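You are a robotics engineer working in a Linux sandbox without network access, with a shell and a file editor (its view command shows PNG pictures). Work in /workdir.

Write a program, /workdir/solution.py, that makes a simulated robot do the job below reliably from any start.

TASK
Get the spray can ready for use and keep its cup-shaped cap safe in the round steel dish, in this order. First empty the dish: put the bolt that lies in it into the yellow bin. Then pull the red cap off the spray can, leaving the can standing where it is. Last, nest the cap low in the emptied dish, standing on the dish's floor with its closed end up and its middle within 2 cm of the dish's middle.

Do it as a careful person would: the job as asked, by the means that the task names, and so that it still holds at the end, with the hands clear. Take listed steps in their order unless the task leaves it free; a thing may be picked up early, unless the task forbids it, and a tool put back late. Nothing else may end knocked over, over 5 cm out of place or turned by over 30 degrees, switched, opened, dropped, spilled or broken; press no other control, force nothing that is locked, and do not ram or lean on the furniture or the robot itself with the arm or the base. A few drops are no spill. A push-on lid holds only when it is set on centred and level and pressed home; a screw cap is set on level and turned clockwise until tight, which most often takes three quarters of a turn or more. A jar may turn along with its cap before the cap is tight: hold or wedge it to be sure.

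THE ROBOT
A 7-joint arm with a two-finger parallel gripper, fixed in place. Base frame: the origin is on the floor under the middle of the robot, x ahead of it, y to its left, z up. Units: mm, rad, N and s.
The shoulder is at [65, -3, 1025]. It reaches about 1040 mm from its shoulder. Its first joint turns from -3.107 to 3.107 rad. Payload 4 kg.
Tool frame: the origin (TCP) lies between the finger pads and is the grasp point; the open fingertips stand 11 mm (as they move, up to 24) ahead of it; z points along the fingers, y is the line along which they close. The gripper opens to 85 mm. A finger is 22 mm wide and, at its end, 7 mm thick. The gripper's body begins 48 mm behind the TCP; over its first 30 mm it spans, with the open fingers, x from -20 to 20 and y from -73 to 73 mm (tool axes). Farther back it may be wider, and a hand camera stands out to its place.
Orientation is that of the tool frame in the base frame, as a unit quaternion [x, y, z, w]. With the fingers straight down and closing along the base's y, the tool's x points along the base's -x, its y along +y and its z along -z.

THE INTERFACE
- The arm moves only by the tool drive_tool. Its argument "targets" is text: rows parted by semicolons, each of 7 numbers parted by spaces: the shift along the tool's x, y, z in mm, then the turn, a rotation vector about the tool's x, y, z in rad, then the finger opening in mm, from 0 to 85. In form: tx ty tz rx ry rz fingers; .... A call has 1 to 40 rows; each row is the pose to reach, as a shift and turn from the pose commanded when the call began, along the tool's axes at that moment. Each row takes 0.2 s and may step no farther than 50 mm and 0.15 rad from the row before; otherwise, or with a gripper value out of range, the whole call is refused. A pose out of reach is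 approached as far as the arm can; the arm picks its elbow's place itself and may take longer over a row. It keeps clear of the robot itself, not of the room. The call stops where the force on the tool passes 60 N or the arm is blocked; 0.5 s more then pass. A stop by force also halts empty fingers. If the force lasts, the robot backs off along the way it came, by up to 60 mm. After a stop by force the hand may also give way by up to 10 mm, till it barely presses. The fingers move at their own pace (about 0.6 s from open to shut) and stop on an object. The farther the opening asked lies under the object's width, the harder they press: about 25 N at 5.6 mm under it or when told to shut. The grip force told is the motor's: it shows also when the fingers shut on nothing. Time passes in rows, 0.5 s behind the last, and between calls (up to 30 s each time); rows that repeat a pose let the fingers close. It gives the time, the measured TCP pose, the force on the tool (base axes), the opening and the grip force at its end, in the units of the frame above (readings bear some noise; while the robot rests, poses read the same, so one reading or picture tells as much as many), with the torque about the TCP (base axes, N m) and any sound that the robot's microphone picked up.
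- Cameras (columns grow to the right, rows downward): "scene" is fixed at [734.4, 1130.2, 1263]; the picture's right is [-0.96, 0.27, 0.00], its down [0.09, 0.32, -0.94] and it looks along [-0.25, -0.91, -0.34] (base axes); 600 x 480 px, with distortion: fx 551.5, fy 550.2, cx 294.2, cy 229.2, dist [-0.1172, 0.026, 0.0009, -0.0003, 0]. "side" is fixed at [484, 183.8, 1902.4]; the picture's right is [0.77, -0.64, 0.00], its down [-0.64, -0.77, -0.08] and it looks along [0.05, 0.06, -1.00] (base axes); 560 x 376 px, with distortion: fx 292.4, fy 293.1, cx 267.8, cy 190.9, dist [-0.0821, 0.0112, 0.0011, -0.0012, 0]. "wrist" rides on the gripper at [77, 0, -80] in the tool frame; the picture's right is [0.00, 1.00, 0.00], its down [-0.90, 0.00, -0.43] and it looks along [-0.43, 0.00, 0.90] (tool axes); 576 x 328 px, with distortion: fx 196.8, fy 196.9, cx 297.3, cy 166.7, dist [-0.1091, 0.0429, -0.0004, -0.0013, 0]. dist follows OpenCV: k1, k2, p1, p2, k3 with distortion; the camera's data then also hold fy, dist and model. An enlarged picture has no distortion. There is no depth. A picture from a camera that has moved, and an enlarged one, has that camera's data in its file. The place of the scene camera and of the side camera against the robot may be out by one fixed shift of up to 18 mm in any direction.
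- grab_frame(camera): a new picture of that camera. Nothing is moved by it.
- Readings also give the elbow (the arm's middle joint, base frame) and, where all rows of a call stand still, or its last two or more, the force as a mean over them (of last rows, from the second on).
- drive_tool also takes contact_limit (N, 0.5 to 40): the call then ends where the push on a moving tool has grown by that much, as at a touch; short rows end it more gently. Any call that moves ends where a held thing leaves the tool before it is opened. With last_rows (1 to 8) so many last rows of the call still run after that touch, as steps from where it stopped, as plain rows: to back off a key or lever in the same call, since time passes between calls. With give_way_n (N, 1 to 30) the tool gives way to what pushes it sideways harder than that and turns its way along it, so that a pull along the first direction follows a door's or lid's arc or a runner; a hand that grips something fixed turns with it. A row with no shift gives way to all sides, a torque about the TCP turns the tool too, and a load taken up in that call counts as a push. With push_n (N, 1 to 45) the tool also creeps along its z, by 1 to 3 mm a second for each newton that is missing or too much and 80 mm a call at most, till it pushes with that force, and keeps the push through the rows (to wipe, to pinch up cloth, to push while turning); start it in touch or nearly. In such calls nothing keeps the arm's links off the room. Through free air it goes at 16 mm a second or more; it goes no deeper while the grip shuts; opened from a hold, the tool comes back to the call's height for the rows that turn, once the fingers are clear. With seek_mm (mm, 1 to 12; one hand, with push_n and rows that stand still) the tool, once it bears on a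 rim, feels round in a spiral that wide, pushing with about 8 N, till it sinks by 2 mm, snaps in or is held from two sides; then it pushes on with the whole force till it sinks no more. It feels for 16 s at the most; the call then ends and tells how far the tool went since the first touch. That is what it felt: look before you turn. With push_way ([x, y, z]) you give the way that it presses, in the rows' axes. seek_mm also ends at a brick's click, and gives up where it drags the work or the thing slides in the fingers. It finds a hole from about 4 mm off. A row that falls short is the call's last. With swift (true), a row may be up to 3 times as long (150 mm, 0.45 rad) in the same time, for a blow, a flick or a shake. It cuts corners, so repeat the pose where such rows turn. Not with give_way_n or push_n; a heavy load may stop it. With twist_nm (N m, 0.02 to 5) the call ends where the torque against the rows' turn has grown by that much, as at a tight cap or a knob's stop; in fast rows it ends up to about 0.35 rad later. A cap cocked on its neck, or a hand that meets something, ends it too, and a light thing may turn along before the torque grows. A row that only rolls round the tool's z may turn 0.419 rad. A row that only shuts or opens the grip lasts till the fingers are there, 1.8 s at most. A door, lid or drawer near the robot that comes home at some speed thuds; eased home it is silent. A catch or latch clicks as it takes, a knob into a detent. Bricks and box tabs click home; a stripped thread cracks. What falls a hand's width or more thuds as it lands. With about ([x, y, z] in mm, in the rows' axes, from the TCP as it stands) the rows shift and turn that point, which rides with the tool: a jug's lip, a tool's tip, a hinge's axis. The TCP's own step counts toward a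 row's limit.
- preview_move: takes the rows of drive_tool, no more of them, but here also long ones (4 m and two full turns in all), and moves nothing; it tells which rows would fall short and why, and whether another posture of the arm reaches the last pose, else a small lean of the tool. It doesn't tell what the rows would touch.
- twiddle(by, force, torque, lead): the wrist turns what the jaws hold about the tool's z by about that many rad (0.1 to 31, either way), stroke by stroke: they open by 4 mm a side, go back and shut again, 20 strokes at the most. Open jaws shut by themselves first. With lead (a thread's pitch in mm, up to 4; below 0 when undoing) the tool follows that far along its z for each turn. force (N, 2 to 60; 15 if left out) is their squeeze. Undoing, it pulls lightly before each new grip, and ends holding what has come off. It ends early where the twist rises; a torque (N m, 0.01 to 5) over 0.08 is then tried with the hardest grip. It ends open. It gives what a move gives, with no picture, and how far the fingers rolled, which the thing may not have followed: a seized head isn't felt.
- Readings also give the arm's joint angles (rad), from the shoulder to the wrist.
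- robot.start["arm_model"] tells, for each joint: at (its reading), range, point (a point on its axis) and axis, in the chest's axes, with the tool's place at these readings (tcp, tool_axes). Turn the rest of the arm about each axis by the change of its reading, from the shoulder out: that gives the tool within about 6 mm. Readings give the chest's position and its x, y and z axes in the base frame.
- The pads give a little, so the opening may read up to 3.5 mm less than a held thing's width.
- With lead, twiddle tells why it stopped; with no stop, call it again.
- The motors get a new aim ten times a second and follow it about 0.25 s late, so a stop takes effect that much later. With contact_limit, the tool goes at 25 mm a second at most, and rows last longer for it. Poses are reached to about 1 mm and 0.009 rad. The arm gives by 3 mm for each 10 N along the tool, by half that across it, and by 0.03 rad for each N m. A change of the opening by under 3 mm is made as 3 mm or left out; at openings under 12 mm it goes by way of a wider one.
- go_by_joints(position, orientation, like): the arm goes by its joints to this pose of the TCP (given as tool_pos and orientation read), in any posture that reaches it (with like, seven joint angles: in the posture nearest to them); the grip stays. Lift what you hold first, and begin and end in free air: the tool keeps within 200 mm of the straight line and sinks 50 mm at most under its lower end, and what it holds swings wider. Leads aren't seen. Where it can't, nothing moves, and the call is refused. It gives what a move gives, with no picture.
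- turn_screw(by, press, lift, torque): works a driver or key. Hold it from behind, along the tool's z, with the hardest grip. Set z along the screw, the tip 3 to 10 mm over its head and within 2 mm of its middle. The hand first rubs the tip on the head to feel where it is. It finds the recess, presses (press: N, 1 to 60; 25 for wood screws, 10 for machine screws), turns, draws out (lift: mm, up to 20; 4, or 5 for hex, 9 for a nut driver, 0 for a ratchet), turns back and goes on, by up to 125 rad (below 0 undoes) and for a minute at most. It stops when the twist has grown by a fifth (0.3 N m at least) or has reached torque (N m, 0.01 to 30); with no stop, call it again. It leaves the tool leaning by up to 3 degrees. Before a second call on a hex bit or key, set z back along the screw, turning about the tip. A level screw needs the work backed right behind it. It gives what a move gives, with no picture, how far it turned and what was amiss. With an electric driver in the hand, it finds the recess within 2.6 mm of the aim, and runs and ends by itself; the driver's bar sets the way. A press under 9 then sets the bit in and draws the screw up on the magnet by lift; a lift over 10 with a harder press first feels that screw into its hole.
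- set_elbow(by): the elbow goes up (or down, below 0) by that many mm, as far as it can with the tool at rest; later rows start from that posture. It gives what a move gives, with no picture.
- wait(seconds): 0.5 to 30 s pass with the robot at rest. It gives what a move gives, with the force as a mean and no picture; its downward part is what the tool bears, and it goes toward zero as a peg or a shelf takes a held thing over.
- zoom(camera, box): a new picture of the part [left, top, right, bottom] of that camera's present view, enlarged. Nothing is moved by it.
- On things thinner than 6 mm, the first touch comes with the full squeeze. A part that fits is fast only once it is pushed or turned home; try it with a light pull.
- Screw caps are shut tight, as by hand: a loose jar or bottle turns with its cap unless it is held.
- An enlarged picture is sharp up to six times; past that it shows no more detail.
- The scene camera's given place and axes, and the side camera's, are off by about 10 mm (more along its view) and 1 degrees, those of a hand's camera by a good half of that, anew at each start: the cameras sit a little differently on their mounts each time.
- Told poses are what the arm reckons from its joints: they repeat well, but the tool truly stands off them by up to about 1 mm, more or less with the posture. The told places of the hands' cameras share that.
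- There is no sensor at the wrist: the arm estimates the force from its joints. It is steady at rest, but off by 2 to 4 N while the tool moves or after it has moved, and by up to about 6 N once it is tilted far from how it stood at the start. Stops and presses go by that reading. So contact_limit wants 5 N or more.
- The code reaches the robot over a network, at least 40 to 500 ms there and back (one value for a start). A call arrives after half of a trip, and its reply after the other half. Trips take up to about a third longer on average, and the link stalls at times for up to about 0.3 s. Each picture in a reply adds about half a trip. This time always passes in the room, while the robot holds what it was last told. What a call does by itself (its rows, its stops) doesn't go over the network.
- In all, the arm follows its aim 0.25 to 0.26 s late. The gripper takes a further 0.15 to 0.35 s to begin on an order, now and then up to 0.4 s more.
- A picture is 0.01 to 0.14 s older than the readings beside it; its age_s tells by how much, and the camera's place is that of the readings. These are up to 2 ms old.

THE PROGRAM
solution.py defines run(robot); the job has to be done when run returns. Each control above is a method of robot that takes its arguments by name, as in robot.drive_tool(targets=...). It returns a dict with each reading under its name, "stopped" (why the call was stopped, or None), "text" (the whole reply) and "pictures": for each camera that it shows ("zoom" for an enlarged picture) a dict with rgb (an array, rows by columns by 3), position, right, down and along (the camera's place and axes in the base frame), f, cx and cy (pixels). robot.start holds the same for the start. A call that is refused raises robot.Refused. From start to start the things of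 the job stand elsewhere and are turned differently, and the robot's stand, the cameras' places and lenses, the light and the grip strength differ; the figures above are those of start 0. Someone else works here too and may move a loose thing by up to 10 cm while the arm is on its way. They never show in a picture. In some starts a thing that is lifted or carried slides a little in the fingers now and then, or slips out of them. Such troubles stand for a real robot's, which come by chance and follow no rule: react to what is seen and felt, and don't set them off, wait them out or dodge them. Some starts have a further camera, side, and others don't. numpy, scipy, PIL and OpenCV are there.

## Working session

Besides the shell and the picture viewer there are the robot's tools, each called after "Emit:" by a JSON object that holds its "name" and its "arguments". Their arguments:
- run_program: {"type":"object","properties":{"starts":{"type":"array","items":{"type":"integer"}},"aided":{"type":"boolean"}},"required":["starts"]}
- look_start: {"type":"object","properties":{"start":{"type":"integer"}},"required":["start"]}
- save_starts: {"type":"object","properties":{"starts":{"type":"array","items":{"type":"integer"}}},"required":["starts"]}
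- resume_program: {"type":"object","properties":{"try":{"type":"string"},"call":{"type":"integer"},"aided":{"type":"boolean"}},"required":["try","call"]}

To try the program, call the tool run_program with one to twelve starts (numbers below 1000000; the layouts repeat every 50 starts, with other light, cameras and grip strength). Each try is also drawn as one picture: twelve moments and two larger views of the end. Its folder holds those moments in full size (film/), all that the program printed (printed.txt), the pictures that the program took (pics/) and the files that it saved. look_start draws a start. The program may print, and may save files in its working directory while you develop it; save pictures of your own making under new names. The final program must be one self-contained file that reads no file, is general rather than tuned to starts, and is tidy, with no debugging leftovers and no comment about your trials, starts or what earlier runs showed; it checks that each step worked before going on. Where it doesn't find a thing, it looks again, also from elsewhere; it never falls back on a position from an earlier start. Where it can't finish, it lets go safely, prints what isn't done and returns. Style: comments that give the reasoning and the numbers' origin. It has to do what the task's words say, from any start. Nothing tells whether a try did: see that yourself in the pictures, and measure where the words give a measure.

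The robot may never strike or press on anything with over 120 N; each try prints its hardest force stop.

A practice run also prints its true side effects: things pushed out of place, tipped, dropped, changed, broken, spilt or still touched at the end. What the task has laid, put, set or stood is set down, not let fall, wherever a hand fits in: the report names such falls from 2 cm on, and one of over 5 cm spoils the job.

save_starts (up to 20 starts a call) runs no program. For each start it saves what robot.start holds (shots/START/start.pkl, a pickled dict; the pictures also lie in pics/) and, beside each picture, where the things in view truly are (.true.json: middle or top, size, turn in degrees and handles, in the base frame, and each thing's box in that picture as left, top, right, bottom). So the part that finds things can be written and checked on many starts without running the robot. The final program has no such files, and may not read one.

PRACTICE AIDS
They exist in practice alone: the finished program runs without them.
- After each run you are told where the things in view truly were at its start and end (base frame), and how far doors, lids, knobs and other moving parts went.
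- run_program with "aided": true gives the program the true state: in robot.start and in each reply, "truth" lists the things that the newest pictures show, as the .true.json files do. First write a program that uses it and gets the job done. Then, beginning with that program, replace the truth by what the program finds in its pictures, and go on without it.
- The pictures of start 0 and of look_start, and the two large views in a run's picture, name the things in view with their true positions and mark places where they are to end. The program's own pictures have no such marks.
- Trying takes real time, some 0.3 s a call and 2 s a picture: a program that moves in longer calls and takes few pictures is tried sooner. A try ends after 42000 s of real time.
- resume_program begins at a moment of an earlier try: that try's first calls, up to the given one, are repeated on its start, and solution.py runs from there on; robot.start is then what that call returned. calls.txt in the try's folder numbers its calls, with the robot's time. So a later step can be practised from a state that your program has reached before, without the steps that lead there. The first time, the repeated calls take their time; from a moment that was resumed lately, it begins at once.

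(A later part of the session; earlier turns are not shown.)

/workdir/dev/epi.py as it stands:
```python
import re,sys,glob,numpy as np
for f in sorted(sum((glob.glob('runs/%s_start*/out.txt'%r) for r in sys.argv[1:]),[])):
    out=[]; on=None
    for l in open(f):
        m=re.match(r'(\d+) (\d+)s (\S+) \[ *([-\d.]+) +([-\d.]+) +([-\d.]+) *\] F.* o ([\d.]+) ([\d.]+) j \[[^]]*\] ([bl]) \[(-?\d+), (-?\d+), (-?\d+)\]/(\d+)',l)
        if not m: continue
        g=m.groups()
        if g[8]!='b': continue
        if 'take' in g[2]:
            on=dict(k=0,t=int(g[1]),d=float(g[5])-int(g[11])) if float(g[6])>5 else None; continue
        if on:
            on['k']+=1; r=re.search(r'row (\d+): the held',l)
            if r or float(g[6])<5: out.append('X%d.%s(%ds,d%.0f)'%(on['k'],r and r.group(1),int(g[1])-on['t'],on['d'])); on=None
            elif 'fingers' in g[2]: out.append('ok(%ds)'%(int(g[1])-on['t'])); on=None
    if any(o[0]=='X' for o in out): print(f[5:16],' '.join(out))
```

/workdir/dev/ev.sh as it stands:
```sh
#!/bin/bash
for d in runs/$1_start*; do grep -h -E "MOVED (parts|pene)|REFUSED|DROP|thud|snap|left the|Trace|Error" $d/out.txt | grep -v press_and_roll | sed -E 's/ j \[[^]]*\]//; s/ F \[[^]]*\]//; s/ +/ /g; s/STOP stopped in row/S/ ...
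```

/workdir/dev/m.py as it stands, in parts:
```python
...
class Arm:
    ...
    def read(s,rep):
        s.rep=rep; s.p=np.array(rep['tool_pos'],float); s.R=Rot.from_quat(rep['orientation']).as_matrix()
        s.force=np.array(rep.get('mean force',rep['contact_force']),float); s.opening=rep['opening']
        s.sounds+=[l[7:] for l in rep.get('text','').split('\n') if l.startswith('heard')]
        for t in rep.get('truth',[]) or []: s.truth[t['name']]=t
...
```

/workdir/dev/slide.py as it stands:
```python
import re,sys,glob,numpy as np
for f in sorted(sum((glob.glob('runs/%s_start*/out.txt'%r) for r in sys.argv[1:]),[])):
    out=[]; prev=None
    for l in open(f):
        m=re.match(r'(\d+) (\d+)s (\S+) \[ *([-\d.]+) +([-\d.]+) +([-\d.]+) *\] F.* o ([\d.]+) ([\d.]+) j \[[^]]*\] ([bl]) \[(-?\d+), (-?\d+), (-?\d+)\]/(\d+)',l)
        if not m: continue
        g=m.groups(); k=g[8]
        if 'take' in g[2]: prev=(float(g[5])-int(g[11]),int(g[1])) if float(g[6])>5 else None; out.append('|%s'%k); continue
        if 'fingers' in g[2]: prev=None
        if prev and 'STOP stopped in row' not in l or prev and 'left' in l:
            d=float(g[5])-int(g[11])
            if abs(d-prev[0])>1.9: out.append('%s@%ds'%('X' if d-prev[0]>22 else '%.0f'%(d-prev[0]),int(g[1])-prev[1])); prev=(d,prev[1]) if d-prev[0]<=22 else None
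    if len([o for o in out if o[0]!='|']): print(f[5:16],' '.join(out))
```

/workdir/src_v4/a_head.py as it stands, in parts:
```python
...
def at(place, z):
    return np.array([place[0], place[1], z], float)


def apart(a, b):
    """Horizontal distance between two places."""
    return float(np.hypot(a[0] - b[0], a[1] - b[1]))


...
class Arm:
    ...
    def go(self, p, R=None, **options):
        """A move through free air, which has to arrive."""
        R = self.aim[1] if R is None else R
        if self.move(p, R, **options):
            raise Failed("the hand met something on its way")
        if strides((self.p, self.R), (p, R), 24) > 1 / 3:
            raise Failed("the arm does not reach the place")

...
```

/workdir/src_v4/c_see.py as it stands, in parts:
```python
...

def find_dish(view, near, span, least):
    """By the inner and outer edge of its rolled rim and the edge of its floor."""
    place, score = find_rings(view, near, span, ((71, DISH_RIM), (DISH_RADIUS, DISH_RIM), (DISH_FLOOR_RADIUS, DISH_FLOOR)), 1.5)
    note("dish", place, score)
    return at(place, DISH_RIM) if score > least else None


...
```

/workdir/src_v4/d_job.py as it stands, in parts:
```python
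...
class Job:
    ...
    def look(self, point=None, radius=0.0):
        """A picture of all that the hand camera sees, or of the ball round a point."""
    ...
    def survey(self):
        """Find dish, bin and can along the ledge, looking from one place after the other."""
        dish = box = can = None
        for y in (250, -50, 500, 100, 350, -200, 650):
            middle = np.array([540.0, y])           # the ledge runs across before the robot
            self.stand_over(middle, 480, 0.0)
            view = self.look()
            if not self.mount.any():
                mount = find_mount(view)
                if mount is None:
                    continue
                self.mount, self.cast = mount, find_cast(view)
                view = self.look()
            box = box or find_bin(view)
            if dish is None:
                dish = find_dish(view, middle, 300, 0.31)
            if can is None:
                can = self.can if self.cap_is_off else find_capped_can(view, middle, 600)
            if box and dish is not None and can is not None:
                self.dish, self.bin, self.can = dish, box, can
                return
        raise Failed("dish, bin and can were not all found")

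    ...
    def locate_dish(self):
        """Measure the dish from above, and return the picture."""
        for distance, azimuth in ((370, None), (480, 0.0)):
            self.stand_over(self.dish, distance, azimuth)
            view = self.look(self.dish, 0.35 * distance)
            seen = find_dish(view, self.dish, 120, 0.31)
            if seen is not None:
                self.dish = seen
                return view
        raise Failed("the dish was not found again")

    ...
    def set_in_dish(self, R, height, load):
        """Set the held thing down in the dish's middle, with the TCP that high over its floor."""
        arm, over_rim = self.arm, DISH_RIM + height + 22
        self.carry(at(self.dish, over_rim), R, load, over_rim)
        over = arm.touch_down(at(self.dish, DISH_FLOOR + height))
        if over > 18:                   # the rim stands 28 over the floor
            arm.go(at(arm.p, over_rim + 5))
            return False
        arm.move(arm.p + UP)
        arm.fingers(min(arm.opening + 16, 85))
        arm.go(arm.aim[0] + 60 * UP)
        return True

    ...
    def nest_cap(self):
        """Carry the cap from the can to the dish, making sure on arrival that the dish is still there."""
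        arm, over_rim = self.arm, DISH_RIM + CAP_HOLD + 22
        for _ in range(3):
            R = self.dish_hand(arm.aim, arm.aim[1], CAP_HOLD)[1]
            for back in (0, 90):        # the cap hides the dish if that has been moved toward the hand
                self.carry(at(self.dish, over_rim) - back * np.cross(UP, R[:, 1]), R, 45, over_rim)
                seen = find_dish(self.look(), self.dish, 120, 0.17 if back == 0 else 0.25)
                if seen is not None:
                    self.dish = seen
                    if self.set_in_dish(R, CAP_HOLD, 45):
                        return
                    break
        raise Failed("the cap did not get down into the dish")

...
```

```bash
cd /workdir; dev/ev.sh 067; python dev/epi.py 067; python dev/slide.py 067; for d in runs/067_start*; do echo -n "$d pry x$(grep -c 'zoom sight_cap/pry' $d/out.txt); "; done
```

```text
79: 22 42s carry/lay_bolt_in_bin [526.2 -39. 884.1] o 0.0 25.4 b [475, -65, 787]/85 S 7: the held thing left the tool; the commande
81: 22 44s carry/lay_bolt_in_bin [ 485. -301.3 949.4] o 0.0 25.3 b [467, -327, 810]/133 heard: thud S 14: the held thing left the tool; the comm
85: 21 46s pick_bolt/empty_dish [489.3 198.6 850.7] o 0.0 27.5 b [478, 200, 801]/60 S 2: the held thing left the tool; the commande
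87: 26 52s touch_down/lay_bolt_in_bin [ 436.9 -162.8 888.9] o 0.0 22.3 b [402, -121, 792]/60 S 1: the held thing left the tool; the commande
88: 22 49s carry/lay_bolt_in_bin [451.3 -39.5 949.7] o 0.0 27.3 b [457, 54, 787]/141 S 7: the held thing left the tool; the commande
88: REFUSED go_by_joints ['swing', 'stand_over', 'search_bolt', 'empty_dish'] it found no way there; nothing moved
88: REFUSED go_by_joints ['swing', 'swing', 'stand_over', 'search_bolt', 'empty_dish'] it found no way there; nothing moved
88: REFUSED go_by_joints ['swing', 'swing', 'swing', 'stand_over', 'search_bolt', 'empty_dish'] it found no way there; nothing moved
88: REFUSED go_by_joints ['swing', 'swing', 'swing', 'swing', 'stand_over', 'search_bolt', 'empty_dish'] it found no way there; nothing moved
067_start79 X2.7(3s,d16) ok(10s) ok(14s)
067_start81 X2.14(4s,d16)
067_start85 X1.2(1s,d17) ok(19s)
067_start87 X5.1(9s,d17)
067_start88 X2.7(4s,d16) ok(17s)
067_start79 |b X@3s |b |b |l
067_start81 |b X@4s |l
067_start85 |b X@1s |b |l
067_start87 |b X@9s |l
067_start88 |b X@4s |b |l
runs/067_start100 pry x1; runs/067_start79 pry x1; runs/067_start80 pry x1; runs/067_start81 pry x1; runs/067_start82 pry x1; runs/067_start83 pry x1; runs/067_start84 pry x1; runs/067_start85 pry x1; runs/067_start86 pry x1; runs/067_start87 pry x1; runs/067_start88 pry x1; runs/067_start89 pry x1; 
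```

Emit:
{"name": "run_program", "arguments": {"starts": [101,102,103,104,105,106,107,108,109,110,111,112], "aided": true}}

```text
start 101: the program ran to its end; ended at 129 s after 77 calls; force stops 0; side effects: none; picture: runs/068_start101/film.png
truly, at the start (base frame, mm): bolt middle [535.0, 150.0, 803.0], turned -90.0 degrees; parts bin middle [462.0, -274.0, 842.0], turned 1.0 degrees; penetrating oil can middle [466.0, 323.0, 861.0], turned 41.0 degrees; lid middle [466.0, 323.0, 933.0], turned 41.0 degrees; parts dish top [535.0, 150.0, 794.0], turned -90.0 degrees; steel parts dish middle [535.0, 150.0, 801.0], turned -90.0 degrees
truly, at the end (base frame, mm): bolt middle [460.0, -294.0, 793.0], turned -90.0 degrees; parts bin middle [462.0, -274.0, 843.0], turned 1.0 degrees; penetrating oil can middle [466.0, 325.0, 861.0], turned 39.0 degrees; lid middle [536.0, 150.0, 817.0], turned 17.0 degrees; parts dish top [535.0, 150.0, 794.0], turned -90.0 degrees; steel parts dish middle [535.0, 150.0, 801.0], turned -90.0 degrees
Done: the bolt lies in the bin, the can stands open, and the cap is nested in the dish.

start 102: the program ran to its end; ended at 142 s after 78 calls; force stops 0; side effects: none; picture: runs/068_start102/film.png
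truly, at the start (base frame, mm): bolt middle [585.0, 200.0, 803.0], turned -90.0 degrees; parts bin middle [621.0, -24.0, 842.0], turned -179.0 degrees; penetrating oil can middle [604.0, 631.0, 861.0], turned -163.0 degrees; lid middle [604.0, 631.0, 933.0], turned -163.0 degrees; parts dish top [585.0, 200.0, 794.0], turned -90.0 degrees
truly, at the end (base frame, mm): bolt middle [621.0, -46.0, 793.0], turned -90.0 degrees; parts bin middle [621.0, -24.0, 843.0], turned -179.0 degrees; penetrating oil can middle [604.0, 632.0, 861.0], turned -165.0 degrees; lid middle [591.0, 200.0, 817.0], turned 152.0 degrees; parts dish top [585.0, 200.0, 794.0], turned -90.0 degrees; steel parts dish middle [585.0, 200.0, 801.0], turned -90.0 degrees
Done: the bolt lies in the bin, the can stands open, and the cap is nested in the dish.

start 103: the program ran to its end; ended at 143 s after 78 calls; force stops 0; side effects: none; picture: runs/068_start103/film.png
truly, at the start (base frame, mm): bolt middle [535.0, 150.0, 803.0], turned -90.0 degrees; parts bin middle [500.0, -91.0, 842.0], turned 98.0 degrees; penetrating oil can middle [511.0, 511.0, 861.0], turned 131.0 degrees; lid middle [511.0, 511.0, 933.0], turned 131.0 degrees; parts dish top [535.0, 150.0, 794.0], turned -90.0 degrees; steel parts dish middle [535.0, 150.0, 801.0], turned -90.0 degrees
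truly, at the end (base frame, mm): bolt middle [475.0, -94.0, 793.0], turned -173.0 degrees; parts bin middle [500.0, -91.0, 843.0], turned 98.0 degrees; penetrating oil can middle [514.0, 512.0, 861.0], turned 125.0 degrees; lid middle [540.0, 148.0, 817.0], turned 76.0 degrees; parts dish top [535.0, 150.0, 794.0], turned -90.0 degrees; steel parts dish middle [535.0, 150.0, 801.0], turned -90.0 degrees
Done: the bolt lies in the bin, the can stands open, and the cap is nested in the dish.

start 104: the program ran to its end; ended at 125 s after 79 calls; force stops 0; side effects: none; picture: runs/068_start104/film.png
truly, at the start (base frame, mm): bolt middle [585.0, 200.0, 803.0], turned -90.0 degrees; parts bin middle [567.0, -165.0, 842.0], turned 30.0 degrees; penetrating oil can middle [613.0, 336.0, 861.0], turned 2.0 degrees; lid middle [613.0, 336.0, 933.0], turned 2.0 degrees; parts dish top [585.0, 200.0, 794.0], turned -90.0 degrees
truly, at the end (base frame, mm): bolt middle [554.0, -147.0, 793.0], turned -61.0 degrees; parts bin middle [567.0, -165.0, 843.0], turned 30.0 degrees; penetrating oil can middle [614.0, 336.0, 861.0], turned 0.0 degrees; lid middle [586.0, 200.0, 817.0], turned 3.0 degrees; parts dish top [585.0, 200.0, 794.0], turned -90.0 degrees; steel parts dish middle [585.0, 200.0, 801.0], turned -90.0 degrees
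Done: the bolt lies in the bin, the can stands open, and the cap is nested in the dish.

start 105: the program ran to its end; ended at 141 s after 77 calls; force stops 0; side effects: none; picture: runs/068_start105/film.png
truly, at the start (base frame, mm): bolt middle [485.0, 200.0, 803.0], turned -90.0 degrees; parts bin middle [450.0, -66.0, 842.0], turned -141.0 degrees; penetrating oil can middle [426.0, 566.0, 861.0], turned -36.0 degrees; lid middle [426.0, 566.0, 933.0], turned -36.0 degrees; parts dish top [485.0, 200.0, 794.0], turned -90.0 degrees
truly, at the end (base frame, mm): bolt middle [471.0, -86.0, 793.0], turned -52.0 degrees; parts bin middle [450.0, -66.0, 843.0], turned -141.0 degrees; penetrating oil can middle [428.0, 564.0, 861.0], turned -37.0 degrees; lid middle [480.0, 198.0, 817.0], turned -99.0 degrees; parts dish top [485.0, 200.0, 794.0], turned -90.0 degrees; steel parts dish middle [485.0, 200.0, 801.0], turned -90.0 degrees
Done: the bolt lies in the bin, the can stands open, and the cap is nested in the dish.

start 106: the program ran to its end; ended at 151 s after 79 calls; force stops 0; side effects: none; picture: runs/068_start106/film.png
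truly, at the start (base frame, mm): bolt middle [585.0, 200.0, 803.0], turned -90.0 degrees; parts bin middle [556.0, -214.0, 842.0], turned -13.0 degrees; penetrating oil can middle [670.0, 552.0, 861.0], turned 108.0 degrees; lid middle [670.0, 552.0, 933.0], turned 108.0 degrees; parts dish top [585.0, 200.0, 794.0], turned -90.0 degrees
truly, at the end (base frame, mm): bolt middle [551.0, -234.0, 793.0], turned -103.0 degrees; parts bin middle [556.0, -214.0, 843.0], turned -13.0 degrees; penetrating oil can middle [671.0, 550.0, 861.0], turned 108.0 degrees; lid middle [585.0, 202.0, 817.0], turned 120.0 degrees; parts dish top [585.0, 200.0, 794.0], turned -90.0 degrees; steel parts dish middle [585.0, 200.0, 801.0], turned -90.0 degrees
Done: the bolt lies in the bin, the can stands open, and the cap is nested in the dish.

start 107: the program ran to its end; ended at 193 s after 103 calls; force stops 0; side effects: none; picture: runs/068_start107/film.png
truly, at the start (base frame, mm): bolt middle [535.0, 250.0, 803.0], turned -90.0 degrees; parts bin middle [517.0, -150.0, 842.0], turned -121.0 degrees; penetrating oil can middle [483.0, 561.0, 861.0], turned 154.0 degrees; lid middle [483.0, 561.0, 933.0], turned 154.0 degrees; parts dish top [535.0, 250.0, 794.0], turned -90.0 degrees; steel parts dish middle [535.0, 250.0, 801.0], turned -90.0 degrees
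truly, at the end (base frame, mm): bolt middle [503.0, -141.0, 793.0], turned 148.0 degrees; parts bin middle [517.0, -150.0, 843.0], turned -121.0 degrees; penetrating oil can middle [484.0, 567.0, 861.0], turned 146.0 degrees; lid middle [543.0, 252.0, 817.0], turned 159.0 degrees; parts dish top [535.0, 250.0, 794.0], turned -90.0 degrees; steel parts dish middle [535.0, 250.0, 801.0], turned -90.0 degrees
Trouble: the cap did not get down into the dish
Done: the bolt lies in the bin, the can stands open, and the cap is nested in the dish.

start 108: the program ran to its end; ended at 137 s after 76 calls; force stops 0; side effects: none; picture: runs/068_start108/film.png
truly, at the start (base frame, mm): bolt middle [535.0, 150.0, 803.0], turned -90.0 degrees; parts bin middle [490.0, -258.0, 842.0], turned 88.0 degrees; penetrating oil can middle [435.0, 371.0, 861.0], turned 149.0 degrees; lid middle [435.0, 371.0, 933.0], turned 149.0 degrees; parts dish top [535.0, 150.0, 794.0], turned -90.0 degrees
truly, at the end (base frame, mm): bolt middle [475.0, -257.0, 793.0], turned 177.0 degrees; parts bin middle [490.0, -258.0, 843.0], turned 88.0 degrees; penetrating oil can middle [435.0, 367.0, 861.0], turned 148.0 degrees; lid middle [540.0, 152.0, 817.0], turned 155.0 degrees; parts dish top [535.0, 150.0, 794.0], turned -90.0 degrees; steel parts dish middle [535.0, 150.0, 801.0], turned -90.0 degrees
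Done: the bolt lies in the bin, the can stands open, and the cap is nested in the dish.

start 109: the program ran to its end; ended at 141 s after 78 calls; force stops 0; side effects: none; picture: runs/068_start109/film.png
truly, at the start (base frame, mm): bolt middle [535.0, 150.0, 803.0], turned -90.0 degrees; parts bin middle [493.0, -266.0, 842.0], turned -17.0 degrees; penetrating oil can middle [483.0, 449.0, 861.0], turned -56.0 degrees; lid middle [483.0, 449.0, 933.0], turned -56.0 degrees; parts dish top [535.0, 150.0, 794.0], turned -90.0 degrees; steel parts dish middle [535.0, 150.0, 801.0], turned -90.0 degrees
truly, at the end (base frame, mm): bolt middle [492.0, -287.0, 793.0], turned -108.0 degrees; parts bin middle [493.0, -266.0, 843.0], turned -17.0 degrees; penetrating oil can middle [483.0, 451.0, 861.0], turned -57.0 degrees; lid middle [541.0, 154.0, 817.0], turned -39.0 degrees; parts dish top [535.0, 150.0, 794.0], turned -90.0 degrees; steel parts dish middle [535.0, 150.0, 801.0], turned -90.0 degrees
Done: the bolt lies in the bin, the can stands open, and the cap is nested in the dish.

start 110: the program ran to its end; ended at 134 s after 79 calls; force stops 0; side effects: none; picture: runs/068_start110/film.png
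truly, at the start (base frame, mm): bolt middle [535.0, 200.0, 803.0], turned -90.0 degrees; parts bin middle [522.0, -173.0, 842.0], turned -145.0 degrees; penetrating oil can middle [529.0, 543.0, 861.0], turned -2.0 degrees; lid middle [529.0, 543.0, 933.0], turned -2.0 degrees; parts dish top [535.0, 200.0, 794.0], turned -90.0 degrees
truly, at the end (base frame, mm): bolt middle [532.0, -194.0, 793.0], turned -56.0 degrees; parts bin middle [522.0, -173.0, 843.0], turned -145.0 degrees; penetrating oil can middle [530.0, 540.0, 861.0], turned -2.0 degrees; lid middle [539.0, 202.0, 817.0], turned -3.0 degrees; parts dish top [535.0, 200.0, 794.0], turned -90.0 degrees; steel parts dish middle [535.0, 200.0, 801.0], turned -90.0 degrees
Done: the bolt lies in the bin, the can stands open, and the cap is nested in the dish.

start 111: the program ran to its end; ended at 166 s after 102 calls; force stops 0; side effects: none; picture: runs/068_start111/film.png
truly, at the start (base frame, mm): bolt middle [535.0, 250.0, 803.0], turned -90.0 degrees; parts bin middle [573.0, -44.0, 842.0], turned -5.0 degrees; penetrating oil can middle [548.0, 414.0, 861.0], turned 30.0 degrees; lid middle [548.0, 414.0, 933.0], turned 30.0 degrees; parts dish top [535.0, 250.0, 794.0], turned -90.0 degrees
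truly, at the end (base frame, mm): bolt middle [570.0, -69.0, 793.0], turned -96.0 degrees; parts bin middle [573.0, -45.0, 843.0], turned -5.0 degrees; penetrating oil can middle [549.0, 418.0, 861.0], turned 22.0 degrees; lid middle [535.0, 248.0, 817.0], turned 97.0 degrees; parts dish top [535.0, 250.0, 794.0], turned -90.0 degrees; steel parts dish middle [535.0, 250.0, 801.0], turned -90.0 degrees
Done: the bolt lies in the bin, the can stands open, and the cap is nested in the dish.

start 112: the program ran to its end; ended at 129 s after 76 calls; force stops 0; side effects: none; picture: runs/068_start112/film.png
truly, at the start (base frame, mm): bolt middle [485.0, 200.0, 803.0], turned -90.0 degrees; parts bin middle [478.0, -120.0, 842.0], turned 89.0 degrees; penetrating oil can middle [480.0, 498.0, 861.0], turned -9.0 degrees; lid middle [480.0, 498.0, 933.0], turned -9.0 degrees; parts dish top [485.0, 200.0, 794.0], turned -90.0 degrees; steel parts dish middle [485.0, 200.0, 801.0], turned -90.0 degrees
truly, at the end (base frame, mm): bolt middle [461.0, -120.0, 793.0], turned 178.0 degrees; parts bin middle [478.0, -120.0, 843.0], turned 89.0 degrees; penetrating oil can middle [480.0, 498.0, 861.0], turned -9.0 degrees; lid middle [491.0, 198.0, 817.0], turned -71.0 degrees; parts dish top [485.0, 200.0, 794.0], turned -90.0 degrees; steel parts dish middle [485.0, 200.0, 801.0], turned -90.0 degrees
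Done: the bolt lies in the bin, the can stands open, and the cap is nested in the dish.
```

```bash
cd /workdir && dev/ev.sh 068; python dev/slide.py 068; grep -v MOVED runs/068_start107/out.txt | sed -E 's/ j \[[^]]*\]//; s/ +/ /g; s/STOP stopped in row/S/; s/\[ /[/g' | cut -c1-150 | grep -A45 -m1 lift_cap
```

```text
068_start10 |b |l -2@6s
068_start10 |b |l 21@14s
53 zoom sight_cap/lift_cap
 NOTE capped [485.1 567.3 -0. ] 0.26 0.96
54 113s lift_cap/uncap [483.3 565.4 937.1] F [-0.5 -1.6 1. ] o 85.1 0.0 l [484, 567, 934]/0 c [484, 567, 861]/0 
55 116s fingers/take [483.3 565.6 937.5] F [-0.5 -1.6 1.5] o 65.3 19.4 l [485, 567, 934]/0 c [484, 567, 861]/0 
56 117s lift_cap/uncap [482.8 565.8 949.3] F [-0.6 -2.4 0.9] o 65.3 18.8 l [484, 567, 946]/0 c [484, 567, 861]/0 
57 118s lift_cap/uncap [482.7 565.5 983.7] F [-0.1 -2.2 0.4] o 65.3 19.2 l [484, 567, 980]/0 c [484, 567, 861]/0 
58 122s carry/nest_cap [537.4 250.5 871.6] F [-1.5 -1.1 1.2] o 65.3 18.7 l [539, 252, 868]/0 c [484, 567, 861]/0 
59 zoom nest_cap/keep_cap
 NOTE dish [537. 250.] 0.23
60 124s carry/set_in_dish [539.1 251.1 871.8] F [-2. -1.8 1.2] o 65.3 19.2 l [541, 252, 868]/0 c [484, 567, 861]/0 
61 126s touch_down/set_in_dish [538.4 250.7 851.3] F [0. -0.8 2. ] o 65.3 19.2 l [540, 252, 848]/0 c [484, 567, 861]/0 
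62 128s touch_down/set_in_dish [538.6 251.7 841.9] F [-1.1 -1.5 2.6] o 60.0 14.5 l [540, 253, 817]/0 c [484, 567, 861]/0 S 4: the force on the tool ch
63 129s touch_down/set_in_dish [538.8 251.4 841.8] F [-1.2 -1.5 2.4] o 60.5 12.3 l [540, 252, 817]/0 c [484, 567, 861]/0 S 2: the force on the tool ch
64 130s set_in_dish/nest_cap [540.3 252.6 877.6] F [-0.1 -1.5 0.2] o 60.5 12.9 l [541, 253, 853]/0 c [484, 567, 861]/0 
65 131s carry/nest_cap [538.5 250.6 871.9] F [0.7 -1.5 3. ] o 60.5 11.7 l [539, 251, 847]/0 c [484, 567, 861]/0 
66 zoom nest_cap/keep_cap
 NOTE dish [535.5 250. ] 0.24
67 133s carry/set_in_dish [537. 251.2 872.1] F [1.2 -1.7 2.4] o 60.5 12.4 l [538, 252, 847]/0 c [484, 567, 861]/0 
68 134s touch_down/set_in_dish [537.5 250.8 851.3] F [-1. -2.4 3. ] o 60.5 12.0 l [538, 251, 826]/0 c [484, 567, 861]/0 
69 136s touch_down/set_in_dish [537.6 251.3 841.6] F [-0.6 -1.8 2.1] o 60.5 12.0 l [539, 252, 817]/0 c [484, 567, 861]/0 S 5: the force on the tool ch
70 138s touch_down/set_in_dish [537.8 251.1 841.5] F [-0.8 -1.8 1.6] o 60.5 12.3 l [539, 252, 817]/0 c [484, 567, 861]/0 S 2: the force on the tool ch
71 139s set_in_dish/nest_cap [539.7 252.3 877.9] F [-0.7 -2.8 1.1] o 60.5 11.8 l [540, 253, 853]/0 c [484, 567, 861]/0 
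72 140s carry/nest_cap [537.3 250.9 871.8] F [0.7 -2.7 2.5] o 60.5 12.2 l [538, 252, 847]/0 c [484, 567, 861]/0 
73 zoom nest_cap/keep_cap
 NOTE dish [537. 250.] 0.25
74 142s carry/set_in_dish [538.6 251.8 872.2] F [0.6 -2.4 2.2] o 60.5 12.0 l [539, 252, 848]/0 c [484, 567, 861]/0 
75 143s touch_down/set_in_dish [538.7 250.9 851.9] F [0.3 -1.2 1.8] o 60.5 12.4 l [540, 252, 827]/0 c [484, 567, 861]/0 
76 145s touch_down/set_in_dish [539.6 250.9 841.5] F [0.2 -1.6 2.3] o 60.5 12.0 l [540, 252, 817]/0 c [484, 567, 861]/0 S 5: the force on the tool cha
77 146s touch_down/set_in_dish [539.4 251.4 841.1] F [-0.1 -2.1 2.1] o 60.5 12.0 l [540, 252, 817]/0 c [484, 567, 861]/0 S 2: the force on the tool ch
78 148s set_in_dish/nest_cap [541.3 253. 877. ] F [-0.5 -1.7 0.7] o 60.5 12.0 l [542, 254, 853]/0 c [484, 567, 861]/0 
79 149s carry/set_in_dish [538.6 250.1 872.1] F [0.3 -1.4 1.1] o 60.5 12.5 l [540, 251, 848]/0 c [484, 567, 861]/0 
80 151s touch_down/set_in_dish [539. 250.7 851.5] F [-0.5 -1.9 2.5] o 60.5 12.6 l [540, 251, 827]/0 c [484, 567, 861]/0 
81 153s touch_down/set_in_dish [539.2 250.8 841.3] F [-1.2 -2. 3.3] o 60.5 11.9 l [540, 252, 817]/0 c [484, 567, 861]/0 S 5: the force on the tool cha
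82 154s touch_down/set_in_dish [539.4 251. 841.2] F [-0.6 -1.9 2.5] o 60.5 12.6 l [540, 252, 817]/0 c [484, 567, 861]/0 S 3: the force on the tool cha
83 155s set_in_dish/let_go [541.3 251.8 877.2] F [-0.1 -1.2 0.7] o 60.5 11.7 l [542, 253, 853]/1 c [484, 567, 861]/0 
84 158s touch_down/let_go [543.2 251.9 840.7] F [-0.9 -1.5 2.4] o 60.5 12.2 l [544, 253, 817]/0 c [484, 567, 861]/0 S 1: the force on the tool changed
85 160s touch_down/let_go [543.7 252.4 840.7] F [-0.6 -1.1 1.4] o 60.5 12.2 l [544, 253, 817]/0 c [484, 567, 861]/0 S 1: the force on the tool changed
86 162s fingers/let_go [542.9 252. 840.8] F [-0.2 -0.8 0.8] o 76.8 0.1 l [543, 252, 817]/0 c [484, 567, 861]/0 
87 164s let_go [544.6 253. 1041.7] F [0.2 -2.2 1.2] o 76.8 0.1 l [543, 252, 817]/0 c [484, 567, 861]/0 
88 166s fingers/let_go [544.7 252.4 1041.3] F [0.1 -1.8 1.1] o 84.8 0.0 l [543, 252, 817]/0 c [484, 567, 861]/0 
89 174s swing/stand_over [442. 250.8 1158.3] F [0.8 -1.3 1.7] o 84.8 0.1 l [543, 252, 817]/0 c [484, 567, 861]/0 
90 175s swing/stand_over [442.2 250.3 1158.8] F [-0.3 -1.3 0.4] o 84.8 0.0 l [543, 252, 817]/0 c [484, 567, 861]/0 
91 zoom survey
 NOTE bin [522.1 -155.1 -0.5] 1.6 0.97
 NOTE dish [535.5 247. ] 0.62
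92 179s swing/stand_over [428.9 493.3 1108.6] F [-0.2 -1.7 1.1] o 84.8 0.0 l [543, 252, 817]/0 c [484, 567, 861]/0 
```

```bash
cd /workdir && python - <<'E'
s=open('src/d_job.py').read()
old='''        if over > 18:                   # the rim stands 28 over the floor
            arm.go(at(arm.p, over_rim + 5))
            return False
'''
new='''        if over > 18:                   # the rim stands 28 over the floor; or the thing has slid down in the fingers
            seen = find_dish(self.look(), self.dish, 120, DISH_HALF_HIDDEN)
            if seen is None or apart(seen, self.dish) > 10 or over > 40:
                arm.go(at(arm.p, over_rim + 5))
                return False
'''
assert old in s
s=s.replace(old,new)
s=s.replace("find_dish(view, middle, 300, 0.31)","find_dish(view, middle, 300, DISH_IN_VIEW)").replace("find_dish(view, self.dish, 120, 0.31)","find_dish(view, self.dish, 120, DISH_IN_VIEW)")
s=s.replace("find_dish(self.look(), self.dish, 120, 0.17 if back == 0 else 0.25)","find_dish(self.look(), self.dish, 120, DISH_HALF_HIDDEN + back / 1100)")
s=s.replace("DISH_HALF_HIDDEN + back / 1100","DISH_HALF_HIDDEN if back == 0 else 0.8 * DISH_IN_VIEW")
open('src/d_job.py','w').write(s)
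s=open('src/c_see.py').read()
s=s.replace('''def find_dish(view''','''# The share of the dish's edges that has to show, in a free view and past a held cap.
DISH_IN_VIEW, DISH_HALF_HIDDEN = 0.31, 0.17


def find_dish(view''')
open('src/c_see.py','w').write(s)
E
grep -n "DISH_IN_VIEW\|DISH_HALF" src/*.py; ./mk see ""; grep -h -A1 "zoom nest_cap" runs/06[4-8]_start*/out.txt | grep NOTE | awk '{print $NF}' | sort -n | tr '\n' ' '
```

```text
src/c_see.py:200:DISH_IN_VIEW, DISH_HALF_HIDDEN = 0.31, 0.17
src/d_job.py:63:                dish = find_dish(view, middle, 300, DISH_IN_VIEW)
src/d_job.py:86:            seen = find_dish(view, self.dish, 120, DISH_IN_VIEW)
src/d_job.py:187:            seen = find_dish(self.look(), self.dish, 120, DISH_HALF_HIDDEN)
src/d_job.py:497:                seen = find_dish(self.look(), self.dish, 120, DISH_HALF_HIDDEN if back == 0 else 0.8 * DISH_IN_VIEW)
0.15 0.16 0.16 0.17 0.17 0.18 0.18 0.18 0.19 0.19 0.19 0.19 0.19 0.19 0.19 0.19 0.19 0.19 0.19 0.2 0.2 0.21 0.21 0.21 0.21 0.21 0.21 0.22 0.22 0.22 0.22 0.22 0.22 0.23 0.23 0.23 0.24 0.24 0.24 0.25 0.25 0.35 0.4 0.42 0.42 
```

Emit:
{"name": "run_program", "arguments": {"starts": [107,52,113,114,115,116,117,118,119,120,121,122], "aided": true}}

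```text
start 107: the program ran to its end; ended at 175 s after 88 calls; force stops 0; side effects: none; picture: runs/069_start107/film.png
truly, at the start (base frame, mm): bolt middle [535.0, 250.0, 803.0], turned -90.0 degrees; parts bin middle [517.0, -150.0, 842.0], turned -121.0 degrees; penetrating oil can middle [483.0, 561.0, 861.0], turned 154.0 degrees; lid middle [483.0, 561.0, 933.0], turned 154.0 degrees; parts dish top [535.0, 250.0, 794.0], turned -90.0 degrees; steel parts dish middle [535.0, 250.0, 801.0], turned -90.0 degrees
truly, at the end (base frame, mm): bolt middle [538.0, -180.0, 790.0], turned 111.0 degrees; parts bin middle [516.0, -151.0, 843.0], turned -121.0 degrees; penetrating oil can middle [484.0, 567.0, 861.0], turned 145.0 degrees; lid middle [542.0, 249.0, 817.0], turned 161.0 degrees; parts dish top [535.0, 250.0, 794.0], turned -90.0 degrees; steel parts dish middle [535.0, 250.0, 801.0], turned -90.0 degrees
Done: the bolt lies in the bin, the can stands open, and the cap is nested in the dish.

start 52: the program ran to its end; ended at 152 s after 98 calls; force stops 0; side effects: none; picture: runs/069_start52/film.png
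truly, at the start (base frame, mm): bolt middle [585.0, 200.0, 803.0], turned -90.0 degrees; parts bin middle [621.0, -24.0, 842.0], turned -179.0 degrees; penetrating oil can middle [604.0, 631.0, 861.0], turned -163.0 degrees; lid middle [604.0, 631.0, 933.0], turned -163.0 degrees; parts dish top [585.0, 200.0, 794.0], turned -90.0 degrees
truly, at the end (base frame, mm): bolt middle [623.0, -44.0, 793.0], turned -89.0 degrees; parts bin middle [621.0, -24.0, 843.0], turned -179.0 degrees; penetrating oil can middle [606.0, 630.0, 861.0], turned -165.0 degrees; lid middle [585.0, 202.0, 817.0], turned -94.0 degrees; parts dish top [585.0, 200.0, 794.0], turned -90.0 degrees; steel parts dish middle [585.0, 200.0, 801.0], turned -90.0 degrees
Done: the bolt lies in the bin, the can stands open, and the cap is nested in the dish.

start 113: the program ran to its end; ended at 161 s after 79 calls; force stops 0; side effects: none; picture: runs/069_start113/film.png
truly, at the start (base frame, mm): bolt middle [535.0, 200.0, 803.0], turned -90.0 degrees; parts bin middle [557.0, -228.0, 842.0], turned -162.0 degrees; penetrating oil can middle [626.0, 531.0, 861.0], turned -45.0 degrees; lid middle [626.0, 531.0, 933.0], turned -45.0 degrees; parts dish top [535.0, 200.0, 794.0], turned -90.0 degrees; steel parts dish middle [535.0, 200.0, 801.0], turned -90.0 degrees
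truly, at the end (base frame, mm): bolt middle [566.0, -247.0, 793.0], turned -73.0 degrees; parts bin middle [557.0, -228.0, 843.0], turned -162.0 degrees; penetrating oil can middle [627.0, 530.0, 861.0], turned -45.0 degrees; lid middle [542.0, 203.0, 817.0], turned -74.0 degrees; parts dish top [535.0, 200.0, 794.0], turned -90.0 degrees; steel parts dish middle [535.0, 200.0, 801.0], turned -90.0 degrees
Done: the bolt lies in the bin, the can stands open, and the cap is nested in the dish.

start 114: the program ran to its end; ended at 165 s after 95 calls; force stops 0; side effects: none; picture: runs/069_start114/film.png
truly, at the start (base frame, mm): bolt middle [485.0, 200.0, 803.0], turned -90.0 degrees; parts bin middle [528.0, -57.0, 842.0], turned 9.0 degrees; penetrating oil can middle [441.0, 355.0, 861.0], turned -12.0 degrees; lid middle [441.0, 355.0, 933.0], turned -12.0 degrees; parts dish top [485.0, 200.0, 794.0], turned -90.0 degrees; steel parts dish middle [485.0, 200.0, 801.0], turned -90.0 degrees
truly, at the end (base frame, mm): bolt middle [522.0, -41.0, 793.0], turned 99.0 degrees; parts bin middle [528.0, -57.0, 843.0], turned 9.0 degrees; penetrating oil can middle [444.0, 352.0, 861.0], turned -14.0 degrees; lid middle [482.0, 197.0, 817.0], turned -67.0 degrees; parts dish top [485.0, 200.0, 794.0], turned -90.0 degrees; steel parts dish middle [485.0, 200.0, 801.0], turned -90.0 degrees
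Done: the bolt lies in the bin, the can stands open, and the cap is nested in the dish.

start 115: the program ran to its end; ended at 152 s after 93 calls; force stops 0; side effects: none; picture: runs/069_start115/film.png
truly, at the start (base frame, mm): bolt middle [535.0, 200.0, 803.0], turned -90.0 degrees; parts bin middle [567.0, -282.0, 842.0], turned -5.0 degrees; penetrating oil can middle [508.0, 618.0, 861.0], turned 97.0 degrees; lid middle [508.0, 618.0, 933.0], turned 97.0 degrees; parts dish top [535.0, 200.0, 794.0], turned -90.0 degrees
truly, at the end (base frame, mm): bolt middle [560.0, -264.0, 793.0], turned -96.0 degrees; parts bin middle [566.0, -282.0, 843.0], turned -5.0 degrees; penetrating oil can middle [508.0, 621.0, 861.0], turned 95.0 degrees; lid middle [537.0, 201.0, 817.0], turned 101.0 degrees; parts dish top [535.0, 200.0, 794.0], turned -90.0 degrees; steel parts dish middle [535.0, 200.0, 801.0], turned -90.0 degrees
Done: the bolt lies in the bin, the can stands open, and the cap is nested in the dish.

start 116: the program ran to its end; ended at 134 s after 79 calls; force stops 0; side effects: none; picture: runs/069_start116/film.png
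truly, at the start (base frame, mm): bolt middle [535.0, 200.0, 803.0], turned -90.0 degrees; parts bin middle [516.0, -317.0, 842.0], turned 102.0 degrees; penetrating oil can middle [575.0, 588.0, 861.0], turned 72.0 degrees; lid middle [575.0, 588.0, 933.0], turned 72.0 degrees; parts dish top [535.0, 200.0, 794.0], turned -90.0 degrees
truly, at the end (base frame, mm): bolt middle [502.0, -321.0, 793.0], turned -169.0 degrees; parts bin middle [516.0, -317.0, 843.0], turned 102.0 degrees; penetrating oil can middle [577.0, 586.0, 861.0], turned 72.0 degrees; lid middle [539.0, 201.0, 817.0], turned 41.0 degrees; parts dish top [535.0, 200.0, 794.0], turned -90.0 degrees; steel parts dish middle [535.0, 200.0, 801.0], turned -90.0 degrees
Done: the bolt lies in the bin, the can stands open, and the cap is nested in the dish.

start 117: the program ran to its end; ended at 169 s after 94 calls; force stops 0; side effects: none; picture: runs/069_start117/film.png
truly, at the start (base frame, mm): bolt middle [485.0, 200.0, 803.0], turned -90.0 degrees; parts bin middle [451.0, -134.0, 842.0], turned 40.0 degrees; penetrating oil can middle [505.0, 426.0, 861.0], turned -76.0 degrees; lid middle [505.0, 426.0, 933.0], turned -76.0 degrees; parts dish top [485.0, 200.0, 794.0], turned -90.0 degrees; steel parts dish middle [485.0, 200.0, 801.0], turned -90.0 degrees
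truly, at the end (base frame, mm): bolt middle [437.0, -118.0, 793.0], turned -51.0 degrees; parts bin middle [451.0, -134.0, 843.0], turned 40.0 degrees; penetrating oil can middle [507.0, 424.0, 861.0], turned -79.0 degrees; lid middle [486.0, 198.0, 817.0], turned -119.0 degrees; parts dish top [485.0, 200.0, 794.0], turned -90.0 degrees; steel parts dish middle [485.0, 200.0, 801.0], turned -90.0 degrees
Done: the bolt lies in the bin, the can stands open, and the cap is nested in the dish.

start 118: the program ran to its end; ended at 201 s after 122 calls; force stops 0; side effects: none; picture: runs/069_start118/film.png
truly, at the start (base frame, mm): bolt middle [535.0, 250.0, 803.0], turned -90.0 degrees; parts bin middle [532.0, -215.0, 842.0], turned 92.0 degrees; penetrating oil can middle [595.0, 624.0, 861.0], turned 171.0 degrees; lid middle [595.0, 624.0, 933.0], turned 171.0 degrees; parts dish top [535.0, 250.0, 794.0], turned -90.0 degrees
truly, at the end (base frame, mm): bolt middle [515.0, -215.0, 790.0], turned -180.0 degrees; parts bin middle [532.0, -215.0, 843.0], turned 92.0 degrees; penetrating oil can middle [599.0, 622.0, 861.0], turned 172.0 degrees; lid middle [518.0, 266.0, 817.0], turned -177.0 degrees; parts dish top [516.0, 264.0, 794.0], turned -105.0 degrees; steel parts dish middle [516.0, 264.0, 801.0], turned -105.0 degrees
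Done: the bolt lies in the bin, the can stands open, and the cap is nested in the dish.

start 119: the program ran to its end; ended at 139 s after 79 calls; force stops 0; side effects: none; picture: runs/069_start119/film.png
truly, at the start (base frame, mm): bolt middle [535.0, 200.0, 803.0], turned -90.0 degrees; parts bin middle [498.0, -251.0, 842.0], turned -20.0 degrees; penetrating oil can middle [482.0, 607.0, 861.0], turned 97.0 degrees; lid middle [482.0, 607.0, 933.0], turned 97.0 degrees; parts dish top [535.0, 200.0, 794.0], turned -90.0 degrees
truly, at the end (base frame, mm): bolt middle [494.0, -270.0, 793.0], turned -111.0 degrees; parts bin middle [498.0, -251.0, 843.0], turned -20.0 degrees; penetrating oil can middle [482.0, 608.0, 861.0], turned 95.0 degrees; lid middle [535.0, 202.0, 817.0], turned 98.0 degrees; parts dish top [535.0, 200.0, 794.0], turned -90.0 degrees; steel parts dish middle [535.0, 200.0, 801.0], turned -90.0 degrees
Done: the bolt lies in the bin, the can stands open, and the cap is nested in the dish.

start 120: the program ran to its end; ended at 194 s after 97 calls; force stops 0; side effects: none; picture: runs/069_start120/film.png
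truly, at the start (base frame, mm): bolt middle [585.0, 250.0, 803.0], turned -90.0 degrees; parts bin middle [583.0, 27.0, 842.0], turned 162.0 degrees; penetrating oil can middle [660.0, 401.0, 861.0], turned 130.0 degrees; lid middle [660.0, 401.0, 933.0], turned 130.0 degrees; parts dish top [585.0, 250.0, 794.0], turned -90.0 degrees
truly, at the end (base frame, mm): bolt middle [593.0, 46.0, 792.0], turned -112.0 degrees; parts bin middle [583.0, 27.0, 843.0], turned 162.0 degrees; penetrating oil can middle [660.0, 404.0, 861.0], turned 128.0 degrees; lid middle [579.0, 249.0, 817.0], turned 120.0 degrees; parts dish top [585.0, 250.0, 794.0], turned -90.0 degrees; steel parts dish middle [585.0, 250.0, 801.0], turned -90.0 degrees
Done: the bolt lies in the bin, the can stands open, and the cap is nested in the dish.

start 121: the program ran to its end; ended at 181 s after 98 calls; force stops 0; side effects: none; picture: runs/069_start121/film.png
truly, at the start (base frame, mm): bolt middle [585.0, 200.0, 803.0], turned -90.0 degrees; parts bin middle [547.0, -307.0, 842.0], turned -151.0 degrees; penetrating oil can middle [620.0, 361.0, 861.0], turned -70.0 degrees; lid middle [620.0, 361.0, 933.0], turned -70.0 degrees; parts dish top [585.0, 200.0, 794.0], turned -90.0 degrees
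truly, at the end (base frame, mm): bolt middle [536.0, -295.0, 789.0], turned -61.0 degrees; parts bin middle [547.0, -307.0, 843.0], turned -151.0 degrees; penetrating oil can middle [621.0, 362.0, 861.0], turned -72.0 degrees; lid middle [581.0, 200.0, 817.0], turned -63.0 degrees; parts dish top [585.0, 200.0, 794.0], turned -90.0 degrees; steel parts dish middle [585.0, 200.0, 801.0], turned -90.0 degrees
Done: the bolt lies in the bin, the can stands open, and the cap is nested in the dish.

start 122: the program ran to its end; ended at 134 s after 79 calls; force stops 0; side effects: none; picture: runs/069_start122/film.png
truly, at the start (base frame, mm): bolt middle [585.0, 250.0, 803.0], turned -90.0 degrees; parts bin middle [551.0, -226.0, 842.0], turned 62.0 degrees; penetrating oil can middle [610.0, 418.0, 861.0], turned -14.0 degrees; lid middle [610.0, 418.0, 933.0], turned -14.0 degrees; parts dish top [585.0, 250.0, 794.0], turned -90.0 degrees
truly, at the end (base frame, mm): bolt middle [531.0, -214.0, 793.0], turned 152.0 degrees; parts bin middle [551.0, -226.0, 843.0], turned 62.0 degrees; penetrating oil can middle [612.0, 415.0, 861.0], turned -15.0 degrees; lid middle [581.0, 254.0, 817.0], turned -13.0 degrees; parts dish top [585.0, 250.0, 794.0], turned -90.0 degrees; steel parts dish middle [585.0, 250.0, 801.0], turned -90.0 degrees
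Done: the bolt lies in the bin, the can stands open, and the cap is nested in the dish.
```

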